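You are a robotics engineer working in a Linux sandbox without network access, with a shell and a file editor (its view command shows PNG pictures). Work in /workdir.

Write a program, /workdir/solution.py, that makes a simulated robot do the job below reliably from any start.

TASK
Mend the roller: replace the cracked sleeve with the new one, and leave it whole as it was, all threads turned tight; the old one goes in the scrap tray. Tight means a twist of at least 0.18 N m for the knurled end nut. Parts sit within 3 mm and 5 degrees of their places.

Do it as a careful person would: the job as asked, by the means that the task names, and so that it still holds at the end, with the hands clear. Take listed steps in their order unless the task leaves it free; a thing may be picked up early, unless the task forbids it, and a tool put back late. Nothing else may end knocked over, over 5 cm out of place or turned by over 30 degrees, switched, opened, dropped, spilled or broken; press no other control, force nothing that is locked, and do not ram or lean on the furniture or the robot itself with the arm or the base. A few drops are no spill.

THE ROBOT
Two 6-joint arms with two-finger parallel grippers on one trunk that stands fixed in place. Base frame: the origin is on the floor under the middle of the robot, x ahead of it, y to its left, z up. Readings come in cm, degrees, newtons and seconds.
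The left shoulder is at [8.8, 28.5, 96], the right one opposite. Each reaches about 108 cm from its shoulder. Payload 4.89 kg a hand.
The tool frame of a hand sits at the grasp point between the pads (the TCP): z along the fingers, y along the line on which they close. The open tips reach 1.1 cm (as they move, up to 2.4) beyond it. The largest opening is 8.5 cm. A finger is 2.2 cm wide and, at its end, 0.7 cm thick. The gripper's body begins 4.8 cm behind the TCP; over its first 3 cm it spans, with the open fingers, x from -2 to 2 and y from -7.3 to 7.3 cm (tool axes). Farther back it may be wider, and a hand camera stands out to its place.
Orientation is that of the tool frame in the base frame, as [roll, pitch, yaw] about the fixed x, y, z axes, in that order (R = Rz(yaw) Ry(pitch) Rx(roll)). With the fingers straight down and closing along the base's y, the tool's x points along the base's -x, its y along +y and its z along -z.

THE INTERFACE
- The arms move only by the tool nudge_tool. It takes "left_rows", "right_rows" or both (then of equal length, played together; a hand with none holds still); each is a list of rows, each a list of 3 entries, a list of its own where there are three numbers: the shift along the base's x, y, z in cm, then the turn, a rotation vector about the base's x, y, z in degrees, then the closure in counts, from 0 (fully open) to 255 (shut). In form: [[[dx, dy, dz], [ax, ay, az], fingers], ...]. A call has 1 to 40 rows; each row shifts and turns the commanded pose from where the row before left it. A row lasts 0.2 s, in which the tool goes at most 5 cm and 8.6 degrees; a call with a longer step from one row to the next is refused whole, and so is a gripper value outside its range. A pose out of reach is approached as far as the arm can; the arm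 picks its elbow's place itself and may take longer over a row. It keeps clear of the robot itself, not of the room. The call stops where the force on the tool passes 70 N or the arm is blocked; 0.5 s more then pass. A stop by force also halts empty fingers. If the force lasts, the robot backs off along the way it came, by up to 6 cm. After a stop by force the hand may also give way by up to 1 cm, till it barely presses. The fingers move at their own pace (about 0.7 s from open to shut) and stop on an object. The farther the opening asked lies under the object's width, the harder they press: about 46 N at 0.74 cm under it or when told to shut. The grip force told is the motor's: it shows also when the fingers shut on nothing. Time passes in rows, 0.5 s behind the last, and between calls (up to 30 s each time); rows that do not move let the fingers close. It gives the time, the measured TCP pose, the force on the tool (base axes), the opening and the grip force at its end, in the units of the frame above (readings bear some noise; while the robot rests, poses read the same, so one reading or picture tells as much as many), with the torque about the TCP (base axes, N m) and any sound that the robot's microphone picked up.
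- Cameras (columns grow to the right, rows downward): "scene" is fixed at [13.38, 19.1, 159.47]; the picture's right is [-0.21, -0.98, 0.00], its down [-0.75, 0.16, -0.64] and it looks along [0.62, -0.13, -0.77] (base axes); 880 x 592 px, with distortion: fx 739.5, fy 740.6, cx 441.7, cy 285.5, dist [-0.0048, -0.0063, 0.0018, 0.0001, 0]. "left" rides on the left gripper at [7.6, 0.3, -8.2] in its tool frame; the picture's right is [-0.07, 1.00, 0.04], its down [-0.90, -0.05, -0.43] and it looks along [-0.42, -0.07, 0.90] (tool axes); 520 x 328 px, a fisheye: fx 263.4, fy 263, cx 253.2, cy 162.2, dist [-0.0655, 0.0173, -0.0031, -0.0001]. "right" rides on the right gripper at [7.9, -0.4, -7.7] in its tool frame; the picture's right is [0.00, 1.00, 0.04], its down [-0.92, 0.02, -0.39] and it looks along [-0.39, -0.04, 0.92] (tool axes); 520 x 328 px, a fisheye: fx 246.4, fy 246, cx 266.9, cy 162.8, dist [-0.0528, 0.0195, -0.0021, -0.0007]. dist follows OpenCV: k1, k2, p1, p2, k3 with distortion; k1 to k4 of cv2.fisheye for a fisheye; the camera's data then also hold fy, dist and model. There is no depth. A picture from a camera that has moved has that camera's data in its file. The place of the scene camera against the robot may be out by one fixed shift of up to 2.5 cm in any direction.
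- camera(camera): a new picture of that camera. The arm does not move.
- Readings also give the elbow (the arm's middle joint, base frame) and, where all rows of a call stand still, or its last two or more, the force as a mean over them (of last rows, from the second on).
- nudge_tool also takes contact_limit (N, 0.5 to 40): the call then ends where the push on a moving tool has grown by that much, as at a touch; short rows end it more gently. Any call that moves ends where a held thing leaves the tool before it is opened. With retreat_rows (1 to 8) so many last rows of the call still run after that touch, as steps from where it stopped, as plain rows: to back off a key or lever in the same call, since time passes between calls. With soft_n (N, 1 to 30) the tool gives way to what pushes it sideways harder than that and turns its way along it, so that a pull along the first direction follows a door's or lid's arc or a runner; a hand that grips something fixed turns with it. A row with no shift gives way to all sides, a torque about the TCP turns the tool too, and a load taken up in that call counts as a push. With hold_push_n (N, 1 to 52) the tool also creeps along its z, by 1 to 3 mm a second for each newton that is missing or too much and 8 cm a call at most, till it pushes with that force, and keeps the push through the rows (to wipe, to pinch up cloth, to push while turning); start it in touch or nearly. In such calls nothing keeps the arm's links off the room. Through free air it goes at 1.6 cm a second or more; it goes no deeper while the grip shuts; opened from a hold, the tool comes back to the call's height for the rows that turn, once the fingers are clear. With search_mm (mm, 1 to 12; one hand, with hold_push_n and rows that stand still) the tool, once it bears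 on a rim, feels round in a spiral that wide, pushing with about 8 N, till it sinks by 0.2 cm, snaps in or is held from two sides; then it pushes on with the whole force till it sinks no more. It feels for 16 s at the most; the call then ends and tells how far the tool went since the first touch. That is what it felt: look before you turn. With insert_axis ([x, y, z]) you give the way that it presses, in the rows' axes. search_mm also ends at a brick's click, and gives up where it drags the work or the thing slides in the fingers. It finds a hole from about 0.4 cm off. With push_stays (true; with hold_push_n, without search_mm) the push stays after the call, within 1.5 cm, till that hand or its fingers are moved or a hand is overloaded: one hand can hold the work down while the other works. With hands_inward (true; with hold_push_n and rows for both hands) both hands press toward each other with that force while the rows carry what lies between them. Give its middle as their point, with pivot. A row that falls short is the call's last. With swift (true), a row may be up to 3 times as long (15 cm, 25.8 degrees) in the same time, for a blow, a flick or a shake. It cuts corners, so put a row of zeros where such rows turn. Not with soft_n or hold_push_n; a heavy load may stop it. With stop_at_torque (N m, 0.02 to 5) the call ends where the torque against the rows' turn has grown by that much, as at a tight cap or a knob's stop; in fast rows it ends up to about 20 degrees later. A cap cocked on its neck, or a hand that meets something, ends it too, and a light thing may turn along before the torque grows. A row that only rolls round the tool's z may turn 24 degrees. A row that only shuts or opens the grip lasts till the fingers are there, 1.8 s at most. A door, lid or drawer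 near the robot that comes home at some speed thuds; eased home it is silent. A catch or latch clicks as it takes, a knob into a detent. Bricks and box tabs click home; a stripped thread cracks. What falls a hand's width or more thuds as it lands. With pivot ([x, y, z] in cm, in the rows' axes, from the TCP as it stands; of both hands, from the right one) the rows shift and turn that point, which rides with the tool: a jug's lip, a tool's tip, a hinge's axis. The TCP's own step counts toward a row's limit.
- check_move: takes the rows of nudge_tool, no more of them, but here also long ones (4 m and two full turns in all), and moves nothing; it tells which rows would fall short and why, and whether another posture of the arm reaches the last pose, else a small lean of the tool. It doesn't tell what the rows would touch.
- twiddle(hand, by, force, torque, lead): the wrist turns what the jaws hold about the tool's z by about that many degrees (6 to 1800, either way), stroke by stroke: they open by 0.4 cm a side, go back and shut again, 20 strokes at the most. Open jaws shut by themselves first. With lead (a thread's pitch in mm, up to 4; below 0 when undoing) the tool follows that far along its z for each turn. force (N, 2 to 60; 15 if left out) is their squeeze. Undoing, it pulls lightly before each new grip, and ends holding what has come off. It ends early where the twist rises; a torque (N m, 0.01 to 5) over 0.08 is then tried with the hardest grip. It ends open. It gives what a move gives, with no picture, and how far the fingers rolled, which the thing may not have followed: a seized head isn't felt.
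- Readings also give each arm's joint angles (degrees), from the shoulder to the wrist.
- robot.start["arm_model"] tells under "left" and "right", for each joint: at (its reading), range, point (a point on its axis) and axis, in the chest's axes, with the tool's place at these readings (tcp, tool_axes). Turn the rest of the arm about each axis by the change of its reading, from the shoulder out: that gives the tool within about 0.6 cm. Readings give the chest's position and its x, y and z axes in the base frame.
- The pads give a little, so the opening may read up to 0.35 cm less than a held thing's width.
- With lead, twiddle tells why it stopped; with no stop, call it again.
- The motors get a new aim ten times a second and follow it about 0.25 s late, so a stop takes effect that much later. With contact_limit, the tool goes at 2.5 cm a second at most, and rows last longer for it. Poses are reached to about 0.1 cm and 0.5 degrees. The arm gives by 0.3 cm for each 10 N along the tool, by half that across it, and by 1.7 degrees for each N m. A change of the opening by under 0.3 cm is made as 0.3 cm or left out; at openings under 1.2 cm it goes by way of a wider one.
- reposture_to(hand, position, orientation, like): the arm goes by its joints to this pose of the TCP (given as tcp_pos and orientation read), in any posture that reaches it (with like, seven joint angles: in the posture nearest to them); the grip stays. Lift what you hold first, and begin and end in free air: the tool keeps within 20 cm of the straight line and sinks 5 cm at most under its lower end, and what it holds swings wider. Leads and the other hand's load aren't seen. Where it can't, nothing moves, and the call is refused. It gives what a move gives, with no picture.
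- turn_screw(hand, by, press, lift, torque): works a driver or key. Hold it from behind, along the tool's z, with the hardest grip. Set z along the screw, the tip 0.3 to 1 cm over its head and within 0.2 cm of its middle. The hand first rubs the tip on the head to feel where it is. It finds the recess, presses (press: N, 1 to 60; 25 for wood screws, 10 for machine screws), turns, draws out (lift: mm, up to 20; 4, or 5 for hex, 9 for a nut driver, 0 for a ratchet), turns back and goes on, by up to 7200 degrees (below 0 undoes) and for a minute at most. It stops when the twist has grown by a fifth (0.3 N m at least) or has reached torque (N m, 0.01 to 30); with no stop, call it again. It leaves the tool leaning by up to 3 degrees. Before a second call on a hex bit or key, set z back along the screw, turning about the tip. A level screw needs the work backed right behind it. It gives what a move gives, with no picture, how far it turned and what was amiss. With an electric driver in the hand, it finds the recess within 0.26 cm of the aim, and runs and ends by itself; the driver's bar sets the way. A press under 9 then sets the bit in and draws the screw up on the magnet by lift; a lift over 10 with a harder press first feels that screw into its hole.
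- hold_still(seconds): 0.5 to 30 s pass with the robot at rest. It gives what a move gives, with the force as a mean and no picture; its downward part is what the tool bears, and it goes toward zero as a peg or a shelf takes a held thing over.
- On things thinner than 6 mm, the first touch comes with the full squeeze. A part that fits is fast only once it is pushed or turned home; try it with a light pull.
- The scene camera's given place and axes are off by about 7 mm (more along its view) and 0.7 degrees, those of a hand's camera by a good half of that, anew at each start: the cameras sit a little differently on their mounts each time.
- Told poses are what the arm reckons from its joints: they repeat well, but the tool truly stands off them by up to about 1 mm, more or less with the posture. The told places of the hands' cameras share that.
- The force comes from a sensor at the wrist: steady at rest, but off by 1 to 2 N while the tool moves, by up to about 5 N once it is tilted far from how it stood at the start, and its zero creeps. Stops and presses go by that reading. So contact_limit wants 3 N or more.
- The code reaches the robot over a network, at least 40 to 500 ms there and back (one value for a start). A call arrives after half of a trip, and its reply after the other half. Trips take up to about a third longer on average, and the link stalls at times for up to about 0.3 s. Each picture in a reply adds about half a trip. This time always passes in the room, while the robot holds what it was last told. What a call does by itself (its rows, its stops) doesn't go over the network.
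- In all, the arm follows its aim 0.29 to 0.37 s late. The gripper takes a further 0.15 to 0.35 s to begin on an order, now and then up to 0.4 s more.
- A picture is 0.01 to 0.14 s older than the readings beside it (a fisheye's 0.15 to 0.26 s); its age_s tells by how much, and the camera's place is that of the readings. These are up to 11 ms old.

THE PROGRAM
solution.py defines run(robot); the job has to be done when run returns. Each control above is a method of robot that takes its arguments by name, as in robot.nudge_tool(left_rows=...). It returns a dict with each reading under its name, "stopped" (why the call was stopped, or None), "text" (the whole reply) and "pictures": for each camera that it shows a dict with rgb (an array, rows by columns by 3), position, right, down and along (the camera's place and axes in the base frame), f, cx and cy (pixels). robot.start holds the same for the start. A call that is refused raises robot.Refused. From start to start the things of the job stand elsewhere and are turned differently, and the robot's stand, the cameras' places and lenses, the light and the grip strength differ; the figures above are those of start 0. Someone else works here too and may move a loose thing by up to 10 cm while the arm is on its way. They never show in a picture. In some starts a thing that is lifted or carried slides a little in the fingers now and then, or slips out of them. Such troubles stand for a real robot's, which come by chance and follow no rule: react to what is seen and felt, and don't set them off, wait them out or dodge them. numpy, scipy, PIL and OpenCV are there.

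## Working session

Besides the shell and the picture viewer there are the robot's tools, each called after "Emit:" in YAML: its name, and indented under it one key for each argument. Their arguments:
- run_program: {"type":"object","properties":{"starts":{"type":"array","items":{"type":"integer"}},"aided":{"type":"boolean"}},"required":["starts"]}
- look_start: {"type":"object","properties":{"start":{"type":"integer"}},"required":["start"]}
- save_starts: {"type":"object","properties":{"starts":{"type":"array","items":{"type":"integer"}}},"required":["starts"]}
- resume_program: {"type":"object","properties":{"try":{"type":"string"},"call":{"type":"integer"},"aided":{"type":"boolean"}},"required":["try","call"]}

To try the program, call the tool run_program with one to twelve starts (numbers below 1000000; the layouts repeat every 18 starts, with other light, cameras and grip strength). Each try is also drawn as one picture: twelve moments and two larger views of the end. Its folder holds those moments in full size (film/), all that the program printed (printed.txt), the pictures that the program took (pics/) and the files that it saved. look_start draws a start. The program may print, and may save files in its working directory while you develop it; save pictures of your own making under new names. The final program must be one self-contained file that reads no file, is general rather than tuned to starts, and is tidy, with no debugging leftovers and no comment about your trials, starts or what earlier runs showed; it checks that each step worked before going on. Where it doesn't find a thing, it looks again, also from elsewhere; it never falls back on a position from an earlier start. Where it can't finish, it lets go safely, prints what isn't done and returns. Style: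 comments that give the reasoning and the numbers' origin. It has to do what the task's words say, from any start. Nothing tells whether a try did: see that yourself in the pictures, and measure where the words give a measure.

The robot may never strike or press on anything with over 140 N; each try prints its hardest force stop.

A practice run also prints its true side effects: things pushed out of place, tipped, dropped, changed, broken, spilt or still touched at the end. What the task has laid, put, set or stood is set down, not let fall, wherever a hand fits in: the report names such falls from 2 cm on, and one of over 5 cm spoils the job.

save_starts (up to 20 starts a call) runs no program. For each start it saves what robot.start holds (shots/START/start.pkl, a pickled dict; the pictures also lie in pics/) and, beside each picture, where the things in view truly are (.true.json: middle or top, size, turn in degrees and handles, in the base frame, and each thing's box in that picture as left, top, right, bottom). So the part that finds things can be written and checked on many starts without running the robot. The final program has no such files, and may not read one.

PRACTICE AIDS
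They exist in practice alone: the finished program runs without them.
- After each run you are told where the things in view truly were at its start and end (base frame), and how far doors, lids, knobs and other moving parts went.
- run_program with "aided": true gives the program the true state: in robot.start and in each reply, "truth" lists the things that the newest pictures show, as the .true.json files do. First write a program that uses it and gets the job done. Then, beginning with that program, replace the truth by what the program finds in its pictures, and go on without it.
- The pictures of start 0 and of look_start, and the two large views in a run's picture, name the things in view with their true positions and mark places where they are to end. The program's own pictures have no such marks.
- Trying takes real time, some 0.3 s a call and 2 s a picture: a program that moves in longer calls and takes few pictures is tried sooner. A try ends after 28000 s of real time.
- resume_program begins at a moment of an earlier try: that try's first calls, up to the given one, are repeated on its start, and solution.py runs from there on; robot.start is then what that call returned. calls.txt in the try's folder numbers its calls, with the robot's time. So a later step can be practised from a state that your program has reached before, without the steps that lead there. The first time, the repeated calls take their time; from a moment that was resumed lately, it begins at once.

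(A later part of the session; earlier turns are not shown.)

```bash
cd /workdir && cat src/*.py > /tmp/full.py && sed -n 1,520p /tmp/full.py
```

```text
"""Mend the roller: replace its cracked sleeve with the new one.

The roller stands upright in a socket. From the bottom up its spindle carries the sleeve, the end flange,
the brass collar and the handle, which all slide on it, and then the knurled nut, which holds them.

1. A hand camera looks at the roller from all sides. Outlines fitted to these pictures, and one touch on
   the nut, give the roller's place and size and the camera's true mount. The same pictures map the table.
2. The nut is unscrewed, and the four parts over the sleeve are stood on free places of the table.
3. The cracked sleeve is set down in the scrap tray.
4. The new sleeve and the four parts go back on, and the nut is tightened by the wrist's torque sensor.

Each grip is checked by the fingers' opening, and each place by a picture. A part that has been moved or has
slipped is searched for, stood up again if need be, and its step is repeated.

Lengths are in cm and angles in degrees, in the base frame, unless a comment says otherwise.
"""

import itertools
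import time
from collections import namedtuple
from contextlib import suppress
from functools import cached_property

import cv2
import numpy as np
from scipy import ndimage
from scipy.optimize import least_squares
from scipy.spatial import ConvexHull, cKDTree
from scipy.spatial.transform import Rotation

UP = np.array([0.0, 0.0, 1.0])


class Trouble(Exception):
    """A step did not work; the message says what was seen or felt."""


# --------------------------------------------------------------------------- pictures


def unit(v):
    return v / np.maximum(np.linalg.norm(v, axis=-1, keepdims=True), 1e-12)


def heading(degrees):
    """Level unit vector(s) at an azimuth."""
    a = np.radians(degrees)
    return np.stack([np.cos(a), np.sin(a), np.zeros_like(a)], -1)


def azimuth(v):
    return np.degrees(np.arctan2(v[..., 1], v[..., 0]))


def wrap(degrees):
    return (degrees + 180.0) % 360.0 - 180.0


def at_height(point, z):
    return np.array([point[0], point[1], z], float)


def level_distance(a, b):
    return np.linalg.norm((a - b)[..., :2], axis=-1)


def level_grid(centre, radius, step):
    """A square grid of points round centre, at its height: rows along x, columns along y."""
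    ticks = np.arange(-round(radius / step), round(radius / step) + 1) * step
    x, y = np.meshgrid(ticks, ticks, indexing="ij")
    return np.stack([x, y, np.zeros_like(x)], -1) + centre


def sample(image, pixels):
    """Bilinear values of an image at an array of (column, row) pairs of any shape."""
    flat = np.asarray(pixels, np.float32).reshape(-1, 2)
    # cv2.remap takes maps of under 32767 a side, so the list is folded into a block.
    block = np.pad(flat, ((0, 256 - len(flat) % 256), (0, 0))).reshape(-1, 256, 2)
    values = cv2.remap(image, block, None, cv2.INTER_LINEAR, borderMode=cv2.BORDER_REPLICATE)
    return values.reshape(-1, *image.shape[2:])[:len(flat)].reshape(*pixels.shape[:-1], *image.shape[2:])


def ramp(value, low, high):
    return np.clip((value - low) / (high - low), 0.0, 1.0)


class Picture:
    """One camera picture with its lens, its place, and the fingers that hide part of it."""

    def __init__(self, data, tool=None):
        self.rgb = np.asarray(data["rgb"], np.uint8)
        self.tool = tool  # (TCP, tool axes, opening) of the hand that carries the camera
        self.told_position = np.array(data["position"], float)
        self.told_axes = Rotation.from_matrix([data["right"], data["down"], data["along"]]).as_matrix()
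        self.focal = np.array([data["f"], data.get("fy", data["f"])])
        self.middle = np.array([data["cx"], data["cy"]])
        self.dist = np.array(data.get("dist", np.zeros(5)), float)
        self.fisheye = data.get("model") == "fisheye"
        self.remount(np.zeros(6))

    def remount(self, mount):
        """Apply the mount's error: a shift (cm) and a turn (radians) in the camera's own axes."""
        self.position = self.told_position + mount[:3] @ self.told_axes
        self.axes = Rotation.from_rotvec(mount[3:]).as_matrix() @ self.told_axes
        self.__dict__.pop("open_view", None)

    def project(self, points):
        q = (points - self.position) @ self.axes.T
        d = self.dist
        if self.fisheye:
            r = np.hypot(q[..., 0], q[..., 1]) + 1e-9
            angle = np.arctan2(r, q[..., 2])
            a2 = np.minimum(angle, 1.4) ** 2  # the lens polynomial folds back outside the view
            xy = q[..., :2] * (angle * (1 + a2 * (d[0] + a2 * (d[1] + a2 * (d[2] + a2 * d[3])))) / r)[..., None]
        else:
            xy = q[..., :2] / np.maximum(q[..., 2:], 1e-3)
            x, y = np.clip(xy[..., 0], -1, 1), np.clip(xy[..., 1], -1, 1)
            r2 = x * x + y * y
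            xy = xy * (1 + r2 * (d[0] + r2 * (d[1] + r2 * d[4])))[..., None] + np.stack(
                [2 * d[2] * x * y + d[3] * (r2 + 2 * x * x), d[2] * (r2 + 2 * y * y) + 2 * d[3] * x * y], -1)
        return xy * self.focal + self.middle

    def bearings(self, pixels):
        """Unit rays, in the camera's axes, through pixels."""
        xy = ((pixels - self.middle) / self.focal).reshape(-1, 1, 2)
        undistort = cv2.fisheye.undistortPoints if self.fisheye else cv2.undistortPoints
        xy = undistort(xy, np.eye(3), self.dist).reshape(-1, 2)
        return unit(np.c_[xy, np.ones(len(xy))])

    @cached_property
    def open_view(self):
        """1 where a pixel shows the room: not the frame's edge, the fisheye's dark rim or the own fingers."""
        rows, columns = self.rgb.shape[:2]
        mask = np.zeros((rows, columns), np.uint8)
        mask[2:-2, 2:-2] = 1
        if self.fisheye:
            v, u = np.mgrid[:rows, :columns]
            mask[np.hypot(u - self.middle[0], v - self.middle[1]) > 0.48 * columns] = 0
        if self.tool is not None:
            tcp, axes, opening = self.tool
            for corners in finger_blocks(opening):
                outline = self.project(tcp + corners @ axes.T).round().astype(np.int32)
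                cv2.fillConvexPoly(mask, cv2.convexHull(outline), 0)
        return mask.astype(np.float32)

    def shows(self, pixels):
        return sample(self.open_view, pixels) > 0.99

    @cached_property
    def smooth(self):
        """The picture with its grain calmed, for edge finding."""
        return cv2.GaussianBlur(self.rgb.astype(np.float32), (0, 0), 0.6)

    @cached_property
    def edges(self):
        """For each pixel and each of 12 normals: +0.65 on a clear edge, -0.35 on none, 0 if hidden."""
        down, right = np.gradient(self.smooth, axis=(0, 1))
        normals = heading(np.arange(12) * 15.0)
        change = np.stack([np.linalg.norm(right * x + down * y, axis=-1) for x, y, _ in normals], -1)
        # What changes along the line too is grain or another thing's edge. Grain is about 2 levels a pixel.
        clear = np.sqrt(ramp(change - np.roll(change, 6, -1), 2, 25))
        return ((clear - 0.35) * self.open_view[..., None]).astype(np.float32)

    @cached_property
    def colours(self):
        """How much each pixel belongs (0 to 1) to each colour that the job's things have."""
        # The colour cast is taken from the bright, nearly grey pixels: the table and the leaflet.
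        pixels = self.smooth[::4, ::4].reshape(-1, 3) + 1
        pixels = pixels[pixels.min(1) > 70]
        cast = np.ones(3, np.float32)
        for tolerance in (0.3, 0.15, 0.08):
            even = pixels / cast
            grey = pixels[np.ptp(even, axis=1) < tolerance * even.max(1)]
            if len(grey) > 50:
                cast = np.median(grey / grey.mean(1, keepdims=True), 0)
        hue, sat, value = cv2.split(cv2.cvtColor(self.smooth / cast / 255, cv2.COLOR_RGB2HSV))

        def band(middle, half_width, least_sat):
            """A range of hues with soft borders; nearly black pixels have no hue."""
            return (ramp(-abs(wrap(hue - middle)), -half_width - 6, -half_width)
                    * ramp(sat, least_sat - 0.15, least_sat) * ramp(value, 0.08, 0.16))

        return {"dull blue": band(216, 24, 0.27), "blue": band(216, 24, 0.45), "bright blue": band(216, 24, 0.55),
                "red": band(2, 18, 0.5), "wood": band(24, 16, 0.35), "brass": band(46, 12, 0.45),
                "black": ramp(-value, -0.42, -0.28) * ramp(-sat * value, -0.14, -0.07),
                "grey": ramp(-sat, -0.18, -0.10) * ramp(value, 0.2, 0.3)}


# --------------------------------------------------------------------------- the arms' shape

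# Every grip keeps the closing line level, so a pose is a point and two angles (degrees): the fingers lean
# by `lean` from straight down toward the azimuth `az`, and the hand's camera looks toward that azimuth.
Pose = namedtuple("Pose", "point az lean")

FULL_OPENING = 8.5
FINGER_HALF_WIDTH = 1.1
# About where a hand camera sits in the tool frame, and a sight line of it that passes clear of the fingers.
CAMERA_PLACE, CAMERA_AIM = np.array([7.7, 0, -8.0]), np.array([-0.3, 0, 0.95])
PAD_SPHERES, GRIPPER_SPHERES = 10, 15  # so many of an arm's first spheres cover the pads, and all up to the palm


def tool_axes(az, lean):
    """The tool's x, y and z as columns, for one pose or for arrays of them."""
    ahead, lean = heading(az), np.radians(np.asarray(lean, float))[..., None]
    z = np.sin(lean) * ahead - np.cos(lean) * UP
    x = -np.cos(lean) * ahead - np.sin(lean) * UP
    return np.stack([x, np.cross(z, x), z], -1)


def shifted(pose, shift):
    return pose._replace(point=pose.point + shift)


def tip_reach(opening):
    """How far the tips reach past the TCP: they swing on 5.7 cm links, from 1.1 cm open to 2.4 cm shut."""
    return np.sqrt(5.7 ** 2 - (opening / 2 - 0.6) ** 2) - 3.28


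def finger_blocks(opening):
    """Corners, in the tool frame, of boxes round each finger's pad and its linkage."""
    inner, tip = opening / 2, tip_reach(opening)
    for side in (-1, 1):
        pad = itertools.product((-1.2, 1.2), (inner - 0.05, inner + 1.2), (tip + 0.1, tip - 3.9))
        knuckle = itertools.product((-2.1, 2.1), (inner - 0.1, inner + 3.4), (tip - 3.4, tip - 5.5))
        root = itertools.product((-2.1, 2.1), (min(inner, 1.0), 7.3), (-8.0,))
        yield np.array(list(pad)) * (1, side, 1)
        yield np.array([*knuckle, *root]) * (1, side, 1)


class ArmShape:
    """Reach and bulk of one arm, in the elbow-up posture in which it starts."""

    def __init__(self, start, side):
        model = start["arm_model"][side]
        points = np.array(model["point"]) + start["chest position"]
        self.base, shoulder, _, elbow, wrist1, wrist2, flange = points
        across, tool_z = unit(wrist2 - wrist1), np.array(model["tool_axes"])[2]
        tcp = np.array(model["tcp"]) + start["chest position"]
        self.inward = np.sign(np.cross(flange - self.base, across)[2])
        self.offset = (wrist2 - self.base) @ across
        self.shoulder_offset = np.linalg.norm(shoulder - self.base)
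        self.upper = np.linalg.norm(np.cross(elbow - shoulder, across))
        self.fore = np.linalg.norm(wrist1 - elbow)
        self.wrist = (np.linalg.norm(wrist2 - wrist1), np.linalg.norm(np.cross(flange - wrist2, tool_z)),
                      abs((tcp - wrist2) @ tool_z))

    def solve(self, point, az, lean):
        """Closed-form posture for arrays of poses: the joints' places, the wrist's roll, the reach to spare."""
        axes = tool_axes(az, lean)
        wrist3 = point - self.wrist[2] * axes[..., 2]
        out = wrist3 - self.base
        radius = np.maximum(np.hypot(out[..., 0], out[..., 1]), self.offset + 1)
        plane = azimuth(out) - self.inward * np.degrees(np.arcsin(self.offset / radius))
        left = heading(plane + 90)
        link = np.cross(axes[..., 2], left)
        upright = np.linalg.norm(link, axis=-1)  # 0 where the wrist is singular
        link = unit(link)
        wrist2 = wrist3 - self.wrist[1] * link
        across = self.inward * left
        wrist1 = wrist2 - self.wrist[0] * across
        shoulder = self.base + (self.offset - self.wrist[0]) * across
        span = np.linalg.norm(wrist1 - shoulder, axis=-1, keepdims=True)
        along = (span ** 2 + self.upper ** 2 - self.fore ** 2) / (2 * span)
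        line = (wrist1 - shoulder) / span
        elbow = shoulder + along * line + np.sqrt(np.maximum(self.upper ** 2 - along ** 2, 0)) * np.cross(line, left)
        roll = np.degrees(np.arctan2(-np.sum(link * axes[..., 1], -1), -np.sum(link * axes[..., 0], -1)))
        # Usable: 1 cm short of a straight elbow, not folded up, 30 degrees off the wrist's singularity,
        # and 4 degrees short of the last joint's end.
        spare = np.minimum.reduce([self.upper + self.fore - 1 - span[..., 0], span[..., 0] - 25,
                                   radius - 25, 50 * (upright - 0.5), 171 - abs(roll)])
        return dict(axes=axes, across=across, shoulder=shoulder, elbow=elbow, wrist1=wrist1, wrist2=wrist2,
                    wrist3=wrist3, link=link, plane=plane, roll=roll, spare=spare)

    def spheres(self, point, az, lean, opening):
        """Spheres that cover the hand and the arm: centres (pose, sphere, xyz), radii, and the posture.

        The links' radii (4.3 to 5.5 cm), the camera (a 2.5 cm cube) and the box across from it (5.4 cm out)
        are measured in pictures of the robot. The links end in square shoulders, so their spheres are
        0.7 cm larger and run on past the joints.
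        """
        j = self.solve(point, az, lean)
        inner, tip = opening / 2, tip_reach(opening)
        finger = [*((x, inner + 0.35, tip - back, 0.6) for x in (-0.55, 0.55) for back in (0.55, 1.5)),
                  (0, inner + 0.6, tip - 2.7, 1.2), (0, inner + 1.5, tip - 5.3, 2.0), (0, 0.6 * inner + 2.7, -7.0, 2.3)]
        hand = np.array([(x, side * y, z, radius) for x, y, z, radius in finger for side in (-1, 1)]
                        + [(0, 0, -7.5, 2.8), (8.5, 0, -9.4, 2.2), (5.5, 0, -11, 1.5), (-3.6, 0, -10, 2.8),
                           *[(0, 0, z, 4.3) for z in (-12, -15, -18, -21, -24, -26.5)]])
        centres = [point[:, None] + np.einsum("nij,kj->nki", j["axes"], hand[:, :3])]
        radii = list(hand[:, 3])
        upper_side = (self.shoulder_offset - self.offset + self.wrist[0]) * j["across"]
        for a, b, count, radius in [(j["wrist3"], j["wrist2"] - 2.5 * j["link"], 5, 5.0),
                                    (j["wrist2"], j["wrist1"] - 2.5 * j["across"], 6, 5.0),
                                    (j["wrist1"] + 4 * unit(j["wrist1"] - j["elbow"]), j["elbow"], 12, 5.5),
                                    (j["elbow"] + upper_side, j["shoulder"] + upper_side, 8, 6.2)]:
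            centres.append(a[:, None] + np.linspace(0, 1, count)[:, None] * (b - a)[:, None])
            radii += [radius] * count
        return np.concatenate(centres, 1), np.array(radii), j


# --------------------------------------------------------------------------- finding things roughly

# Colour patterns of the standing things: (colour, weight, points), each point as (sideways, toward the
# camera, up) in cm from the thing's foot. A negative weight marks where that colour must end.
ROLLER_PATTERN = [
    ("dull blue", 1, [(0, 1.5, 2), (-3, 1, 0.5), (3, 1, 0.5), (0, 3.2, 0.5)]),
    ("wood", 1, [(s, 1.8, z) for s in (-1.3, 1.3) for z in (8, 10, 12)]),
    ("wood", 1, [(0, 1.1, 17.5), (0, 1.1, 19.3)]),
    ("wood", -1, [(s, 0, z) for s in (-3.6, 3.6) for z in (8, 12)]),
    ("dull blue", -1, [(-7.5, 0, 0), (7.5, 0, 0), (0, 7.5, 0)])]
SLEEVE_PATTERN = [
    ("bright blue", 1, [(s, 1.6, z) for s in (-1.6, 0, 1.6) for z in (1, 4, 6.5)] + [(-1.6, -1, 7.7), (1.6, -1, 7.7)]),
    ("blue", -1, [(s, 0, z) for s in (-3.3, 3.3) for z in (0.5, 4, 7.5)] + [(0, 3.6, 0), (0, -3.8, 7.7)])]
TRAY_PATTERN = [
    ("red", 1, [(*heading(a)[:2] * r, 1.5) for a in range(0, 360, 45) for r in (2.5, 4.8)]),
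    ("grey", 1, [(*heading(a)[:2] * 11, 1.5) for a in range(0, 360, 30)])]


def pattern_map(picture, pattern, feet):
    """How well (0 to 1) the picture shows the pattern standing at each foot point; NaN where it is hidden."""
    toward = unit((picture.position - feet) * (1, 1, 0))
    frame = np.stack([np.cross(UP, toward), toward, np.broadcast_to(UP, toward.shape)], -2)
    score = np.ones(feet.shape[:-1])
    for colour, weight, points in pattern:
        pixels = picture.project(feet[..., None, :] + np.array(points, float) @ frame)
        shown = picture.shows(pixels)
        share = (sample(picture.colours[colour], pixels) * shown).sum(-1) / np.maximum(shown.sum(-1), 1)
        score *= np.where(shown.mean(-1) >= 0.5, 0.1 + 0.9 * share, np.nan) if weight > 0 else 1 - 0.9 * share
    return score


def spot(pictures, pattern, centre, radius, step=0.8):
    """The foot point within a square round centre that the pictures agree on best, and its score."""
    feet = level_grid(centre, radius, step)
    maps = np.array([pattern_map(picture, pattern, feet) for picture in pictures])
    seen = np.isfinite(maps).sum(0)
    # A place that only few of the pictures show counts less: a drawing can fool one view, but not several.
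    score = np.nansum(maps, 0) / np.maximum(seen, min(2, len(pictures)))
    best = np.unravel_index(ndimage.gaussian_filter(score, 0.6 / step).argmax(), score.shape)
    return feet[best], score[best]


# --------------------------------------------------------------------------- a hand camera's mount

# By the robot's data, a hand camera sits about 0.3 cm and 0.4 degrees off its told place.
MOUNT_SPREAD = np.array([0.3] * 3 + [np.radians(0.4)] * 3)


class Matches:
    """Spots that pairs of pictures from one hand camera have in common."""

    def __init__(self, pictures):
        self.pictures = pictures
        sift = cv2.SIFT_create(1200, contrastThreshold=0.012, enable_precise_upscale=True)
        found = []
        for picture in pictures:
            # 12 px of margin: the fingers' outline is itself off by the mount's error.
            mask = cv2.erode(picture.open_view.astype(np.uint8), np.ones((25, 25), np.uint8))
            keys, looks = sift.detectAndCompute(cv2.cvtColor(picture.rgb, cv2.COLOR_RGB2GRAY), mask)
            if len(keys) < 10:
                raise Trouble("a picture of the hand camera shows too little")
            found.append((picture.bearings(np.array([k.pt for k in keys])), unit(np.sqrt(looks))))
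        views, bearings = [], []
        for i, j in itertools.combinations(range(len(pictures)), 2):
            a, b = found[i][0] @ pictures[i].axes, found[j][0] @ pictures[j].axes
            baseline = pictures[j].position - pictures[i].position
            # Only spots whose rays nearly meet are compared; 1.2 cm and 0.03 rad cover the mount's error.
            miss = abs(unit(np.cross(a, baseline)) @ b.T)
            distance = np.sqrt(np.maximum(2 - 2 * found[i][1] @ found[j][1].T, 0))
            distance[miss > 0.03 + min(1.2 / np.linalg.norm(baseline), 0.05)] = 2
            best, (first, second) = distance.argmin(1), np.partition(distance, 1, axis=1)[:, :2].T
            # A match is each spot's best, and better than the next by Lowe's ratio of 0.8.
            good = np.flatnonzero((first < np.minimum(0.8 * second, 0.5))
                                  & (distance.argmin(0)[best] == np.arange(len(a))))
            views += [(i, j)] * len(good)
            bearings.append(np.stack([found[i][0][good], found[j][0][best[good]]], 1))
        self.views, self.bearings = np.array(views), np.concatenate(bearings)

    def meet(self):
        """Where each pair of rays passes closest, by how many pixels they miss, and the sine between them."""
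        origins = np.array([p.position for p in self.pictures])[self.views]
        rays = np.einsum("nki,nkij->nkj", self.bearings, np.array([p.axes for p in self.pictures])[self.views])
        baseline = origins[:, 1] - origins[:, 0]
        normal = np.cross(rays[:, 0], rays[:, 1])
        spans = np.cross(baseline[:, None], rays)
        miss = np.sum(normal * baseline, 1) / np.sqrt(np.sum(spans ** 2, (1, 2))) * self.pictures[0].focal[0]
        depth = np.sum(spans[:, 1] * normal, 1) / np.sum(normal ** 2 + 1e-12, 1)
        return origins[:, 0] + depth[:, None] * rays[:, 0], miss, np.linalg.norm(normal, axis=1) * np.sign(depth)

    def remount(self, mount):
        for picture in self.pictures:
            picture.remount(mount)

    def misses(self, mount):
        """The rays' misses with this mount, and a weak pull of the mount toward its told place."""
        self.remount(mount)
        return np.r_[self.meet()[1], 0.1 * mount / MOUNT_SPREAD]

    def best_mount(self):
        """The mount with which most rays meet; the tolerance shrinks to 0.4 px, which drops false matches."""
        mount = np.zeros(6)
        for tolerance in (3.0, 1.0, 0.4):
            mount = least_squares(self.misses, mount, loss="cauchy", f_scale=tolerance, x_scale=MOUNT_SPREAD).x
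        self.remount(mount)
        return mount

    def cloud(self):
        """The spots whose rays meet within 0.7 px and at 7 degrees or more, so that their depth is sure."""
        points, miss, sine = self.meet()
        return points[(abs(miss) < 0.7) & (sine > 0.12)]


# --------------------------------------------------------------------------- the parts and their outlines

# Every part is a turned shape: (radius, height) corners in cm from its foot up, at the size at which the
# roller stands 23 cm high. The shapes are read off close pictures; the actual size is one fitted factor.
# A third entry marks a corner that shows as a line even where it is not the outline.
SLEEVE_PROFILE = [(0.55, 0, 1), (0.93, 0, 1), (2.4, 0, 1), (2.49, 0.12), (2.49, 7.88), (2.4, 8.0, 1),
                  (0.93, 8.0, 1), (0.55, 8.0, 1)]
PROFILES = {
    "socket": [(1.85, 0.6), (1.85, 3.6)],
    "shoulder": [(2.2, 6.1), (2.2, 6.5), (2.1, 6.6)],
    "shaft": [(0.5, 6.6), (0.5, 21.2), (0.4, 21.3), (0.4, 22.5), (0.32, 22.6)],
    "old sleeve": SLEEVE_PROFILE,
    "new sleeve": SLEEVE_PROFILE,
    "flange": [(0.55, 0, 1), (2.1, 0, 1), (2.16, 0.08), (2.17, 0.44), (2.14, 0.5, 1), (1.07, 0.5, 1), (1.1, 1.22),
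               (1.02, 1.3, 1), (0.55, 1.3, 1)],
    "collar": [(0.57, 0, 1), (0.94, 0, 1), (1.0, 0.08), (1.0, 0.82), (0.94, 0.9, 1), (0.57, 0.9, 1)],
    "handle": [(0.56, 0, 1), (1.08, 0, 1), (1.27, 1.1), (1.32, 2.25), (1.27, 3.4), (1.08, 4.5, 1), (0.56, 4.5, 1)],
    "nut": [(0.45, 0, 1), (1.19, 0), (1.3, 0.12), (1.3, 1.4), (1.09, 1.7, 1)],
}
ONE_WAY_UP = ("flange", "nut")  # the other parts are alike at both ends
# The height of each part's foot over the table in the whole roller, and of the spindle's tip.
SEATS = {"old sleeve": 6.6, "new sleeve": 6.6, "flange": 14.6, "collar": 15.9, "handle": 16.8, "nut": 21.3}
TIP_HEIGHT, ROLLER_HEIGHT = 22.6, 23.0


class Body(namedtuple("Body", "name centre axis size")):
    """A turned part in the room: its middle, the unit vector from its foot to its top, and the size factor."""

    @classmethod
    def standing(cls, name, foot, size):
        profile = PROFILES[name]
        return cls(name, foot + UP * size * (profile[0][1] + profile[-1][1]) / 2, UP, size)

    @property
    def profile(self):
        """(radius, height over the middle) of the corners, closed through the axis at both ends."""
        corners = np.array([corner[:2] for corner in PROFILES[self.name]])
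        corners = np.array([(0, corners[0, 1]), *corners, (0, corners[-1, 1])])
        return self.size * (corners - (0, (corners[0, 1] + corners[-1, 1]) / 2))

    @property
    def radius(self):
        return self.profile[:, 0].max()

    @property
    def length(self):
        return 2 * self.profile[-1, 1]

    @property
    def lowest(self):
        return self.rings()[..., 2].min()

    @property
    def highest(self):
        return self.rings()[..., 2].max()

    def at(self, height):
        """The point on the axis at a nominal height over the foot."""
        return self.centre + self.axis * (height * self.size - self.length / 2)

    def moved(self, shift, turn=(0, 0, 0)):
        return self._replace(centre=self.centre + shift, axis=Rotation.from_rotvec(turn).apply(self.axis))

    def rings(self):
        """The profile's corners swept round the axis: (corner, 24 places, xyz)."""
        first = unit(np.cross(self.axis, np.eye(3)[abs(self.axis).argmin()]))
        spokes = heading(np.arange(24) * 15.0)[:, :2] @ np.array([first, np.cross(self.axis, first)])
        return self.centre + self.profile[:, :1, None] * spokes + self.profile[:, 1:, None] * self.axis

    def surface(self):
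        """Points on the surface, at most 1 cm apart along it."""
        rings = self.rings()
        return np.concatenate([np.linspace(a, b, 2 + int(np.linalg.norm(b[0] - a[0])))[1:, ::2].reshape(-1, 3)
                               for a, b in zip(rings, rings[1:])])

    def silhouette(self, picture):
        mask = np.zeros(picture.rgb.shape[:2], np.uint8)
        rings = picture.project(self.rings()).round().astype(np.int32)
        for a, b in zip(rings, rings[1:]):
            cv2.fillConvexPoly(mask, cv2.convexHull(np.concatenate([a, b])), 1)
        return mask

    def hides(self, points, eye):
        """Which points lie behind this body, tried at 20 places where each sight line passes the body."""
        sight, start = unit(eye - points), points - self.centre
        across = sight - np.outer(sight @ self.axis, self.axis)
        sine = np.maximum(np.linalg.norm(across, axis=1), 1e-3)
        cosine = np.where(abs(sight @ self.axis) < 1e-3, 1e-3, sight @ self.axis)
        nearest, level = -np.sum(start * across, 1) / sine ** 2, -(start @ self.axis) / cosine
        enter = np.maximum(np.maximum(nearest - self.radius / sine, level - self.length / 2 / abs(cosine)), 0)
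        leave = np.minimum(nearest + self.radius / sine, level + self.length / 2 / abs(cosine))
        probes = start + np.linspace(enter, np.maximum(leave, enter), 22)[1:-1, :, None] * sight
        height = probes @ self.axis
        radii, heights = self.profile.T
        off_axis = np.sqrt(np.maximum(np.sum(probes ** 2, -1) - height ** 2, 0))
        inside = off_axis < np.interp(height, heights, radii) - 0.03  # a point on the surface does not hide itself
        return inside.any(0) & (leave > enter + 0.05)

    def outline(self, eye, spacing):
        """Points, about `spacing` cm apart, and tangents of the lines that the body shows to an eye."""
        eye_height = (eye - self.centre) @ self.axis
        front = eye - self.centre - eye_height * self.axis
        eye_radius, front = np.linalg.norm(front), unit(front)
        side = np.cross(self.axis, front)
        corners = self.profile
        edges = np.diff(corners, axis=0)
        normals = unit(edges[:, ::-1] * (1, -1))
        points, tangents = [], []
```

```bash
cd /workdir && sed -n 520,1045p /tmp/full.py
```

```text
        def facing(k, angle):
            """The sine of the angle at which the eye sees the k-th face."""
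            return (normals[k, 0] * (eye_radius * np.cos(angle) - corners[k, 0])
                    + normals[k, 1] * (eye_height - corners[k, 1])) / np.hypot(eye_radius, eye_height)

        for k, marked in enumerate(PROFILES[self.name], 1):
            radius, height = corners[k]
            angle = np.linspace(0, 2 * np.pi, max(12, int(2 * np.pi * radius / spacing)), endpoint=False)
            below, above = facing(k - 1, angle), facing(k, angle)
            border = (below * above < 0) & (normals[k - 1] @ edges[k] < 0)
            # Lines on an end face run together when it is seen at under 10 degrees.
            line = (len(marked) > 2) & ((below if height < 0 else above) > 0.17)
            angle = angle[border | line, None]
            points.append(radius * (np.cos(angle) * front + np.sin(angle) * side) + height * self.axis)
            tangents.append(np.cos(angle) * side - np.sin(angle) * front)
            if normals[k, 0] > 0.3:  # a wall: its two limbs, where it turns away from the eye
                cosine = (radius - normals[k, 1] / normals[k, 0] * (eye_height - height)) / (eye_radius + 1e-9)
                count = round(np.linalg.norm(edges[k]) / spacing) if abs(cosine) < 1 else 0
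                along = corners[k] + (np.arange(count)[:, None] + 0.5) / max(count, 1) * edges[k]
                for sign in (-1, 1):
                    frame = np.array([cosine * front + sign * np.sqrt(abs(1 - cosine ** 2)) * side, self.axis])
                    points.append(along @ frame)
                    tangents.append(np.tile(unit(edges[k]) @ frame, (count, 1)))
        return self.centre + np.concatenate(points), np.concatenate(tangents)


def visible_outline(picture, body, others=()):
    """The body's outline points that no body hides from the camera, and their unit normals in the picture."""
    spacing = 2.5 * np.linalg.norm(body.centre - picture.position) / picture.focal[0]  # a point every 2.5 px
    points, tangents = body.outline(picture.position, spacing)
    shown = ~np.any([other.hides(points, picture.position) for other in (body, *others)], axis=0)
    points, tangents = points[shown], tangents[shown]
    along = unit(picture.project(points + 0.01 * tangents) - picture.project(points))
    return points, along[:, ::-1] * (1, -1)


def contrast(picture, pixels, normals):
    """The change of colour across a pixel's width along the normals."""
    a, b = sample(picture.smooth, pixels - normals / 2), sample(picture.smooth, pixels + normals / 2)
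    return np.linalg.norm(a - b, axis=-1)


def find_edges(picture, pixels, normals, reach):
    """For each pixel the offset, within `reach` px along its normal, of the best edge, and a weight."""
    offsets = np.arange(-reach - 0.5, reach + 0.6, 0.5)
    strength = contrast(picture, pixels[:, None] + offsets[:, None] * normals[:, None], normals[:, None])
    before, here, after = strength[:, :-2], strength[:, 1:-1], strength[:, 2:]
    # Of two edges the nearer wins, unless the other is much stronger.
    rank = ((here >= before) & (here > after)) * np.sqrt(here) * np.exp(-0.7 * (offsets[1:-1] / reach) ** 2)
    best = (np.arange(len(pixels)), rank.argmax(1))
    before, here, after = before[best], here[best], after[best]
    fine = 0.25 * (after - before) / np.maximum(2 * here - before - after, 1e-6)
    return offsets[1:-1][best[1]] + np.clip(fine, -0.25, 0.25), ramp(here, 4, 14) * (rank[best] > 0)


def carried(points, old, new):
    """Points on a body, after it has moved, turned or changed its size."""
    turn = np.cross(old.axis, new.axis)
    offsets = (points - old.centre) * (new.size / old.size)
    swing = np.cross(turn, offsets)
    return new.centre + offsets + swing + np.cross(turn, swing) / (1 + old.axis @ new.axis)


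Fit = namedtuple("Fit", "values bodies support")


def fit_outlines(pictures, build, spread, others=(), reaches=(3, 2, 2), extra=None):
    """Fit the numbers from which build() makes bodies, so that their outlines lie on the pictures' edges.

    `spread` is how far each number may plausibly be from 0, `reaches` how many pixels from the outline each
    round looks for edges, and `extra` gives more residuals. The support is the share of the outline that
    has an edge within a pixel of it, or within 4 % of the body's radius, as the parts are not quite round.
    """
    spread = np.array(spread, float)
    values, support = np.zeros(len(spread)), 0.0
    for reach in reaches:
        bodies, sights = build(values), []
        for picture, (k, body) in itertools.product(pictures, enumerate(bodies)):
            points, normals = visible_outline(picture, body, [*bodies[:k], *bodies[k + 1:], *others])
            shown = picture.shows(picture.project(points))
            if shown.any():
                points, normals = points[shown], normals[shown]
                pixels = picture.project(points)
                offsets, weights = find_edges(picture, pixels, normals, reach)
                sights.append((picture, k, points, normals, pixels + offsets[:, None] * normals, weights))
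        if sum(len(sight[2]) for sight in sights) < 15:
            return Fit(values, bodies, 0.0)
        weights = np.concatenate([sight[-1] for sight in sights])

        def gaps(numbers):
            now = build(numbers)
            return np.concatenate([np.sum((picture.project(carried(points, bodies[k], now[k])) - edges) * normals, 1)
                                   for picture, k, points, normals, edges, _ in sights]
                                  + ([extra(numbers)] if extra else []))

        # One linear model a round is enough; the reweighting (Cauchy) drops edges of other things.
        steps = np.diag(spread * 1e-3)
        ahead = np.array([gaps(values + step) for step in steps])
        gap = left = gaps(values)
        slope = (ahead - gap).T / 1e-3
        trust = np.r_[weights, np.ones(len(gap) - len(weights))]
        for tolerance in reach * np.array([0.8, 0.5, 0.35, 0.25, 0.25]):
            weighted = slope.T * (trust / (1 + (left / tolerance) ** 2))
            change = np.linalg.solve(weighted @ slope + np.eye(len(values)), -weighted @ gap - values / spread)
            left = gap + slope @ change
        values = values + change * spread
        radii = np.concatenate([bodies[k].radius * picture.focal[0] / np.linalg.norm(points - picture.position, axis=1)
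                                for picture, k, points, *_ in sights])
        support = float(np.mean(weights * (abs(left[:len(weights)]) < np.maximum(0.04 * radii, 1))))
    return Fit(values, build(values), support)


def roller_bodies(foot, size, stack):
    """The stand's socket, the spindle and the parts named in `stack`, each in its seat."""
    return [Body.standing(name, foot + UP * size * SEATS.get(name, 0), size)
            for name in ("socket", "shoulder", "shaft", *stack)]


# --------------------------------------------------------------------------- the table and what stands on it

MAP_RADIUS, MAP_STEP = 45.0, 0.3  # what a hand camera sees from over the roller; a cell is about 2 px there
PLATE_HEIGHT, TRAY_FLOOR = 0.5, 0.4  # the thickness of the stand's foot plate and of the tray's floor


def view_past(picture, bodies):
    """1 where a pixel is hidden neither by the hand nor by the bodies."""
    mask = picture.open_view.copy()
    for body in bodies:
        mask[cv2.dilate(body.silhouette(picture), np.ones((7, 7), np.uint8)) > 0] = 0
    return mask


def table_view(picture, grid, bodies):
    """The picture laid onto a flat grid (10 brighter, so that ratios stay calm in the dark), and where it shows."""
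    pixels = picture.project(grid)
    return sample(picture.smooth, pixels) + 10, sample(view_past(picture, bodies), pixels) > 0.99


def bare_table(pictures, foot, bodies):
    """Grid points of bare table, each with its distance to the nearest thing."""
    grid = level_grid(foot, MAP_RADIUS, MAP_STEP)
    distance = np.linalg.norm(grid - foot, axis=-1)
    ring = (distance > 7.5) & (distance < 11)  # just outside the stand's 9 cm plate there is table
    votes, seen = np.zeros(distance.shape), np.zeros(distance.shape)
    for picture in pictures:
        colour, shown = table_view(picture, grid, bodies)
        if (shown & ring).sum() > 100:
            # Table has that ring's hue within 9 %; shade and gloss change its brightness by up to 40 %.
            ratio = np.log(colour / np.median(colour[shown & ring], 0))
            votes += shown & (np.ptp(ratio, axis=-1) < 0.09) & (abs(ratio.mean(-1)) < 0.4)
            seen += shown
    bare = ndimage.binary_opening((seen >= 2) & (votes >= 0.6 * seen), iterations=3)
    labels, _ = ndimage.label(bare)
    bare = labels == np.bincount(labels[ring & bare], minlength=2)[1:].argmax() + 1
    if bare.sum() * MAP_STEP ** 2 < 100:
        raise Trouble("no bare table is seen round the stand")
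    thinned = np.zeros(bare.shape, bool)
    thinned[::4, ::4] = bare[::4, ::4]
    return grid[thinned], ndimage.distance_transform_edt(bare)[thinned] * MAP_STEP


def standing_things(pictures, cloud, foot, bodies):
    """Points that outline whatever else rises from the table near the roller, above all the leaflet."""
    height, distance = cloud[:, 2] - foot[2], level_distance(cloud, foot)
    keep = (height > 1.2) & (height < 50) & (distance < 65)
    for body in bodies:
        keep &= level_distance(cloud, body.centre) > 7
    cloud = cloud[keep]
    if len(cloud) < 20:
        return np.zeros((0, 3))
    # False matches lie alone; true spots are found again by several pairs of pictures.
    cloud = cloud[cKDTree(cloud).query(cloud, 5)[0][:, -1] < 2.0]
    high = cloud[cloud[:, 2] > foot[2] + 3.5]
    return cloud if len(high) < 20 else np.concatenate([cloud, leaflet_board(pictures, high, foot[2], bodies)])


def leaflet_board(pictures, spots, table_z, bodies):
    """Points all over the leaflet's board. It has spots only where it is printed: the steep plane with the most."""
    trios = spots[np.random.default_rng(0).integers(len(spots), size=(600, 3))]
    normals = unit(np.cross(trios[:, 1] - trios[:, 0], trios[:, 2] - trios[:, 0]))
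    on_plane = abs(normals @ spots.T - np.sum(normals * trios[:, 0], 1, keepdims=True)) < 0.7
    spots = spots[on_plane[np.argmax(on_plane.sum(1) * (abs(abs(normals[:, 2]) - 0.45) < 0.3))]]
    middle = spots.mean(0)
    normal = np.linalg.svd(spots - middle, full_matrices=False)[2][2]
    along = unit(np.cross(UP, normal))
    slope = np.cross(normal, along)

    def board(places, heights):
        return middle + places[:, None] * along + (heights + table_z - middle[2])[:, None, None] * slope / slope[2]

    # Its ends are the pair of steps in brightness, 36 to 48 cm apart, that has all the print between them.
    places = np.arange(-40, 40, 0.25)
    strip = board(places, np.arange(2, 14, 0.5))
    colours, shown = map(np.array, zip(*(table_view(picture, strip, bodies) for picture in pictures)))
    paper = ndimage.grey_closing(np.log(colours.mean(-1)), (1, 1, 21))  # the print is wiped out
    steps = np.mean(np.clip(paper[..., 4:] - paper[..., :-4], -0.15, 0.15) * shown[..., 4:] * shown[..., :-4], (0, 1))
    first, last = np.meshgrid(places[2:-2], places[2:-2], indexing="ij")
    low, high = np.percentile((spots - middle) @ along, (2, 98))
    score = np.where((abs(last - first - 42) < 6) & (first < low + 1) & (last > high - 1), steps[:, None] - steps, -1)
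    first, last = (first.flat[score.argmax()], last.flat[score.argmax()]) if score.max() > 0 else (low - 10, high + 10)
    # It stands 0.63 times as high as it is wide.
    return board(np.linspace(first - 0.5, last + 0.5, 36), np.linspace(0, 0.66 * (last - first), 24)).reshape(-1, 3)


def find_tray(pictures, near, radius):
    """The middle of the red tray on the table and the points of its rim, or None."""
    middle, score = spot(pictures, TRAY_PATTERN, near, radius, 1.2)
    if score < 0.3:
        return None
    # Half way up its 3 cm wall, the near foot and the far rim stand out equally far in any view.
    grid = level_grid(middle + 1.5 * UP, 13, MAP_STEP)
    red, seen = np.zeros(grid.shape[:2]), np.zeros(grid.shape[:2])
    for picture in pictures:
        pixels = picture.project(grid)
        red += sample(picture.colours["red"], pixels) * picture.shows(pixels)
        seen += picture.shows(pixels)
    labels, count = ndimage.label(ndimage.binary_opening(red > 0.55 * np.maximum(seen, 1)))
    if not count:
        return None
    points = grid[labels == np.bincount(labels.ravel())[1:].argmax() + 1]
    corners = np.c_[cv2.boxPoints(cv2.minAreaRect(points[:, :2].astype(np.float32))), np.full(4, near[2] + 3)]
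    rim = np.linspace(corners, np.roll(corners, -1, 0), 12, endpoint=False, axis=1).reshape(-1, 3)
    return at_height(corners.mean(0), near[2]), rim


def changed_places(before, gone, after, bodies, part, radius=MAP_RADIUS):
    """Places where `part`, which stands at the map's middle, may have appeared: the plainest first.

    The pictures before and after are from the same poses; `gone` and `bodies` are the parts known in each.
    """
    height = (part.radius + part.length / 2) / 2  # between its middle standing and lying
    grid = level_grid(part.at(0) + height * UP, radius, MAP_STEP)
    changes = []
    for first, second in zip(before, after):
        (old, old_shown), (new, shown) = table_view(first, grid, gone), table_view(second, grid, bodies)
        new = new * np.median(old[shown] / new[shown], 0)  # the exposure may differ
        # What was hidden before is taken to be plain table.
        old[~old_shown] = np.median(old[shown & (np.linalg.norm(grid - part.centre, axis=-1) < 20)], 0)
        # A colour that was there within a cell's width is no change: edges do not repeat exactly.
        excess = np.maximum(new / ndimage.maximum_filter(old, (3, 3, 1)), ndimage.minimum_filter(old, (3, 3, 1)) / new)
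        coloured = sample(part_colour(second, part.name), second.project(grid))
        change = ramp(excess.max(-1), 1.08, 1.3) * (0.3 + 0.7 * coloured)  # up to 8 % is grain
        changes.append(np.where(shown, ndimage.gaussian_filter(change * shown, 0.6 * part.radius / MAP_STEP), np.nan))
    seen = np.isfinite(changes).sum(0)
    score = np.exp(np.nansum(np.log(np.array(changes) + 0.01), 0) / np.maximum(seen, 1)) * np.minimum(seen, 2) / 2
    peaks = (score == ndimage.maximum_filter(score, round(4 / MAP_STEP))) & (score > 0.04)
    return list(grid[peaks][np.argsort(-score[peaks])] - height * UP)


# --------------------------------------------------------------------------- measuring parts

PART_COLOURS = {"old sleeve": "wood", "new sleeve": "blue", "handle": "wood", "collar": "brass",
                "nut": "black", "flange": "grey"}
LEAST_SUPPORT = 0.6  # a part that is there has edges on over 75 % of its outline, a wrong place on under half
LEAST_COLOUR = 0.2  # glints, shade and its bore leave a part at least this share of its own colour


def part_colour(picture, name):
    return picture.colours[PART_COLOURS[name]]


def colour_share(pictures, body):
    """How much of what the pictures show of the body has the part's colour."""
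    shares = np.concatenate([part_colour(p, body.name)[body.silhouette(p) * p.open_view > 0] for p in pictures])
    return shares.sum() / max(len(shares), 1)


def best_shift(pictures, body, shifts, others=()):
    """Of the shifts the one that puts most of the body's outline on edges: its score and the shifted body."""
    shifts = np.reshape(shifts, (-1, 3))
    score = np.zeros(len(shifts))
    for picture in pictures:
        points, normals = visible_outline(picture, body, others)
        stride = 1 + len(points) * len(shifts) // 500000
        points, normals = points[::stride], normals[::stride]
        drift = picture.project(body.centre + shifts) - picture.project(body.centre)
        columns, rows = (np.clip(drift[:, k, None] + picture.project(points)[:, k] + 0.5, 0, size - 1).astype(np.int32)
                         for k, size in enumerate(picture.rgb.shape[1::-1]))
        score += stride * picture.edges[rows, columns, np.round(azimuth(normals) / 15).astype(int) % 12].sum(1)
    return score.max(), body.moved(shifts[score.argmax()])


def best_height(picture, body, low, high, others=()):
    """The body, raised by between low and high, where most of its outline lies on edges."""
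    # Near the camera the outline changes its shape as it moves, so it is drawn anew every 0.4 cm.
    shifts = np.linspace(-0.2, 0.2, 11)[:, None] * UP
    found = [best_shift([picture], body.moved(rise * UP), shifts, others) for rise in np.arange(low, high, 0.4)]
    return max(found, key=lambda scored: scored[0])[1]


def find_again(picture, body, others):
    """A part that should lie as known and within 1.2 cm of its known place; None if it does not."""
    _, near = best_shift([picture], body, level_grid(np.zeros(3), 1.2, 0.05), others)  # 0.05 cm is a pixel
    fit = fit_outlines([picture], lambda v: [near.moved(v)], (0.3, 0.3, 0.01), others)
    return fit.bodies[0] if fit.support > LEAST_SUPPORT else None


def recognise(pictures, standing, others):
    """A part as it rests within 2.5 cm of the body `standing`, or None."""
    floor, ends = standing.lowest, (1, -1)[:1 + (standing.name in ONE_WAY_UP)]
    # It is on an end or on its side, on the table, the stand's plate or the tray's floor; or else it leans on an edge.
    flat = [*(end * UP for end in ends), *heading(np.arange(30) * 6.0 * len(ends))]
    leaning = [unit(end * UP + slope * side) for end in ends for slope, count in ((0.2, 8), (0.45, 12), (2.7, 18))
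               for side in heading(np.arange(count) * 360 / count)]
    shifts = [level_grid(UP * height, 2.5, 0.1) for height in (0, PLATE_HEIGHT / 2, PLATE_HEIGHT)]
    fits = []
    for axes, tilt in ((flat, 0.02), (leaning, 0.1)):
        guesses = [standing._replace(axis=axis) for axis in axes]
        found = [best_shift(pictures, guess.moved(UP * (floor - guess.lowest)), shifts, others) for guess in guesses]
        for _, near in sorted(found, key=lambda scored: -scored[0])[:6]:
            fits.append(fit_outlines(pictures, lambda v, near=near: [near.moved(v[:3], v[3:])],
                                     (0.3, 0.3, 0.05, tilt, tilt, 0.1), others, (3, 3, 2, 2)))
    fit = max(fits, key=lambda one: best_shift(pictures, one.bodies[0], np.zeros(3), others)[0])
    body = fit.bodies[0]
    if fit.support < LEAST_SUPPORT or colour_share(pictures, body) < LEAST_COLOUR:
        return None
    return body._replace(axis=UP * np.sign(body.axis[2])) if abs(body.axis[2]) > 0.995 else body


def measure_roller(picture, bodies, others=()):
    """The spindle and its parts as they stand now: it has play in its socket, and each part has some on it."""
    pivot = bodies[0].at(0)

    def build(v):
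        turn = np.array([v[2], v[3], 0])
        moved = [b.moved(np.r_[v[:2], 0] + np.cross(turn, b.centre - pivot), turn) for b in bodies[1:]]
        return moved[:2] + [b.moved(np.r_[v[4 + 2 * k:6 + 2 * k], 0]) for k, b in enumerate(moved[2:])]

    spread = [0.02] * 2 + [0.002] * 2 + [0.01] * 2 * (len(bodies) - 3)
    return fit_outlines([picture], build, spread, others, (4, 2, 2)).bodies


def find_on_spindle(picture, roller, seated):
    """The part as it sits over the roller's other bodies, in its seat or caught higher up; None if it is not there."""
    *below, body = measure_roller(picture, [*roller, seated])
    near = best_height(picture, body, 0, below[1].highest - seated.lowest + 0.4, below)
    fit = fit_outlines([picture], lambda v: [near.moved(v)], (0.004, 0.004, 0.1), below)
    body = fit.bodies[0]
    # With only its height open, less of the outline will do: the bright flange shows few edges of its own.
    return body if fit.support > 0.45 and colour_share([picture], body) > LEAST_COLOUR else None


def measure_held(picture, body):
    """A held part as it sits in the fingers now: it may have slid down between the flat pads."""
    near = best_height(picture, body, -min(body.length, 4.0), 0.6)  # after 4 cm even the sleeve has left them
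    fit = fit_outlines([picture], lambda v: [near.moved(v)], (0.02, 0.02, 0.1))
    # One view tells the height to 0.25 cm; within that, the grip itself has placed the part better.
    slid = abs(fit.bodies[0].centre[2] - body.centre[2]) > 0.25 and fit.support > 0.4
    return fit.bodies[0] if slid else body


# --------------------------------------------------------------------------- moving a hand

MOST_ROWS = 40  # that nudge_tool takes in one call
TOUCH = 4.0  # N: the least contact limit that stays clear of the sensor's error of 1 to 2 N
SPARE_OPENING = 1.8  # cm by which the fingers stand wider than a part that they go over


def path_through(poses, step, turn_step):
    """Straight legs through the poses, cut into steps of so many cm and degrees: arrays (points, azimuths, leans)."""
    corners = np.array([[*pose.point, pose.az, pose.lean] for pose in poses])
    path = [corners[:1]]
    for a, b in zip(corners, corners[1:]):
        steps = max(np.linalg.norm((b - a)[:3]) / step, np.linalg.norm((b - a)[3:]) / turn_step)
        path.append(np.linspace(a, b, int(np.ceil(steps - 1e-6)) + 1)[1:])
    path = np.concatenate(path)
    return path[:, :3], path[:, 3], path[:, 4]


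class Hand:
    """One arm with its gripper and camera. It keeps the commanded pose, from which all rows count."""

    def __init__(self, robot, side):
        self.robot, self.side = robot, side
        self.shape = ArmShape(robot.start, side)
        self.reply = robot.start
        self.mount = np.zeros(6)
        self.calibrated = False
        self.closure = self.counts(self.opening)
        self.held = None  # the held part, as a Body in the tool frame
        self.pose = Pose(self.point, 0.0, 0.0)
        self.adopt_measured()

    @staticmethod
    def counts(opening):
        return int(np.clip(round(255 * (1 - opening / FULL_OPENING)), 0, 255))

    def reading(self, name):
        return np.array(self.reply[f"{self.side}_{name}"], float)

    @property
    def point(self):
        return self.reading("tcp_pos")

    @property
    def axes(self):
        return Rotation.from_euler("xyz", self.reading("orientation"), degrees=True).as_matrix()

    @property
    def opening(self):
        return float(self.reading("gripper_width"))

    @property
    def gripping(self):
        # The motor's force also shows when the fingers are shut on nothing; no part is under 0.8 cm thick.
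        return self.reading("grasp_force") > 2 and self.opening > 0.4

    @property
    def least_spare(self):
        """The reach that a way from here has to leave: a stop may have left the arm just outside its margin."""
        return min(float(self.shape.solve(*self.pose)["spare"]) - 0.3, 0.0)

    def plane(self, point, az=0.0, lean=0.0):
        """The azimuth of the arm's plane, where the wrist's roll is in the middle of its range."""
        return float(self.shape.solve(point, np.float64(az), np.float64(lean))["plane"])

    def unwound(self, point, az, lean):
        """The pose with its azimuth counted as the wrist gets there: within half a turn of the arm's plane."""
        plane = self.plane(point, az, lean)
        return Pose(point, plane + wrap(az - plane), lean)

    def adopt_measured(self):
        """Count from the measured pose, after a call that has moved the commanded one by itself."""
        self.commanded_axes = axes = self.axes
        az = azimuth(axes[:, 1]) - 90
        lean = np.degrees(np.arctan2(axes[:, 2] @ heading(az), -axes[2, 2]))
        self.pose = self.unwound(self.point, az, lean)

    def call(self, control, **arguments):
        try:
            self.reply = {**self.reply, **control(**arguments)}
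        except self.robot.Refused as refusal:
            raise Trouble(f"the robot refused a call: {refusal}") from refusal
        return self.reply["stopped"] or ""

    def play(self, rows, **options):
        return self.call(self.robot.nudge_tool, **{f"{self.side}_rows": rows}, **options)

    def move(self, *targets, step=4.0, turn_step=8.0, **options):
        """Go through the poses in straight legs, by so many cm and degrees a row. Returns why it stopped early."""
        path = [Pose(*row) for row in zip(*path_through([self.pose, *targets], step, turn_step))][1:] or [self.pose]
        for first in range(0, len(path), MOST_ROWS):
            poses = [self.pose, *path[first:first + MOST_ROWS]]
            axes = [self.commanded_axes, *(tool_axes(p.az, p.lean) for p in poses[1:])]
            rows = [[(b.point - a.point).tolist(),
                     Rotation.from_matrix(after @ before.T).as_rotvec(degrees=True).tolist(), self.closure]
                    for a, b, before, after in zip(poses, poses[1:], axes, axes[1:])]
            stopped = self.play(rows, **options)
            self.pose, self.commanded_axes = poses[-1], axes[-1]
            if "row's line" in stopped and len(targets) == 1 and poses[0][1:] == poses[-1][1:]:
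                # After a touch only the way gone is read off: across it, the arm has merely given to the push.
                line = unit(poses[-1].point - poses[0].point)
                self.pose = shifted(poses[0], line * (line @ (self.point - poses[0].point)))
            elif stopped or np.linalg.norm(self.point - self.pose.point) > 0.6:
                self.adopt_measured()
            if self.held and ("left the tool" in stopped or not self.gripping):
                name, self.held = self.held.name, None
                raise Trouble(f"the {name} left the fingers")
            if stopped:
                return stopped
        return ""

    def rise(self, z):
        """Go straight up to the height z, or as near it as the arm reaches."""
        heights = np.linspace(self.pose.point[2], max(z, self.pose.point[2]), 20)
        poses = [self.pose._replace(point=at_height(self.pose.point, height)) for height in heights]
        self.move([pose for pose in poses if self.shape.solve(*pose)["spare"] > self.least_spare][-1], step=1.5)

    def lower(self, z, speed=1.0, force=TOUCH):
        """Go straight down to the height z at `speed` cm/s, or until a touch. True if it touched."""
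        return bool(self.move(self.pose._replace(point=at_height(self.pose.point, z)),
                              step=0.2 * speed, contact_limit=force))

    def feel_in(self):
        """Press the held part lightly on a rim and move it round until it sinks; it then slides on by up to 8 cm."""
        # The spindle follows sideways by the 2 mm of its play, so the spiral has to be wider than that.
        self.move(hold_push_n=1.5 * TOUCH, search_mm=4, insert_axis=[0, 0, -1])
        self.pose = self.pose._replace(point=self.point)

    def set_opening(self, opening):
        self.closure, self.held = self.counts(opening), None
        self.play([[[0, 0, 0], [0, 0, 0], self.closure]])

    def grasp(self, body, width, firm=False):
        """Close the fingers on a part, and check by the opening that it is this part.

        Only turning needs the firm grip. Else they aim just under the part's width, so that a part
        that slips is not shot out by fingers that snap shut.
        """
        sides = body.length, 2 * body.radius
        least, most = (width, width) if width else (min(sides), np.hypot(*sides))
        self.set_opening(0 if firm else 0.93 * least - 0.42)
        # The pads give by up to 0.35 cm, and the parts are out of round by 5 %.
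        if not self.gripping or not 0.94 * least - 0.4 < self.opening < most + 0.3:
            raise Trouble(f"the fingers close to {self.opening:.1f} cm where the {body.name} is {least:.1f} cm wide")
        self.note_held(body.moved(self.axes[:, 1] * (self.axes[:, 1] @ (self.point - body.centre))))

    def let_go(self, spare=SPARE_OPENING):
        self.set_opening(self.opening + spare)

    def note_held(self, body):
        self.held = body._replace(centre=(body.centre - self.point) @ self.axes, axis=body.axis @ self.axes)

    @property
    def load(self):
        """The held part where it is now."""
        return self.held._replace(centre=self.point + self.axes @ self.held.centre, axis=self.axes @ self.held.axis)

    def twiddle(self, **arguments):
        stopped = self.call(self.robot.twiddle, hand=self.side, **arguments)
        self.adopt_measured()
        self.closure = 255 if self.gripping else self.counts(self.opening)
        return stopped

    def look(self):
        time.sleep(0.25)  # a picture is up to 0.26 s old, and the arm has to be at rest in it
        self.call(self.robot.camera, camera=self.side)
        picture = Picture(self.reply["pictures"][self.side], (self.point, self.axes, self.opening))
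        picture.remount(self.mount)
        return picture


# --------------------------------------------------------------------------- planning

# For an upright part: how high over its foot the fingers' lowest corner goes, and its width there.
```

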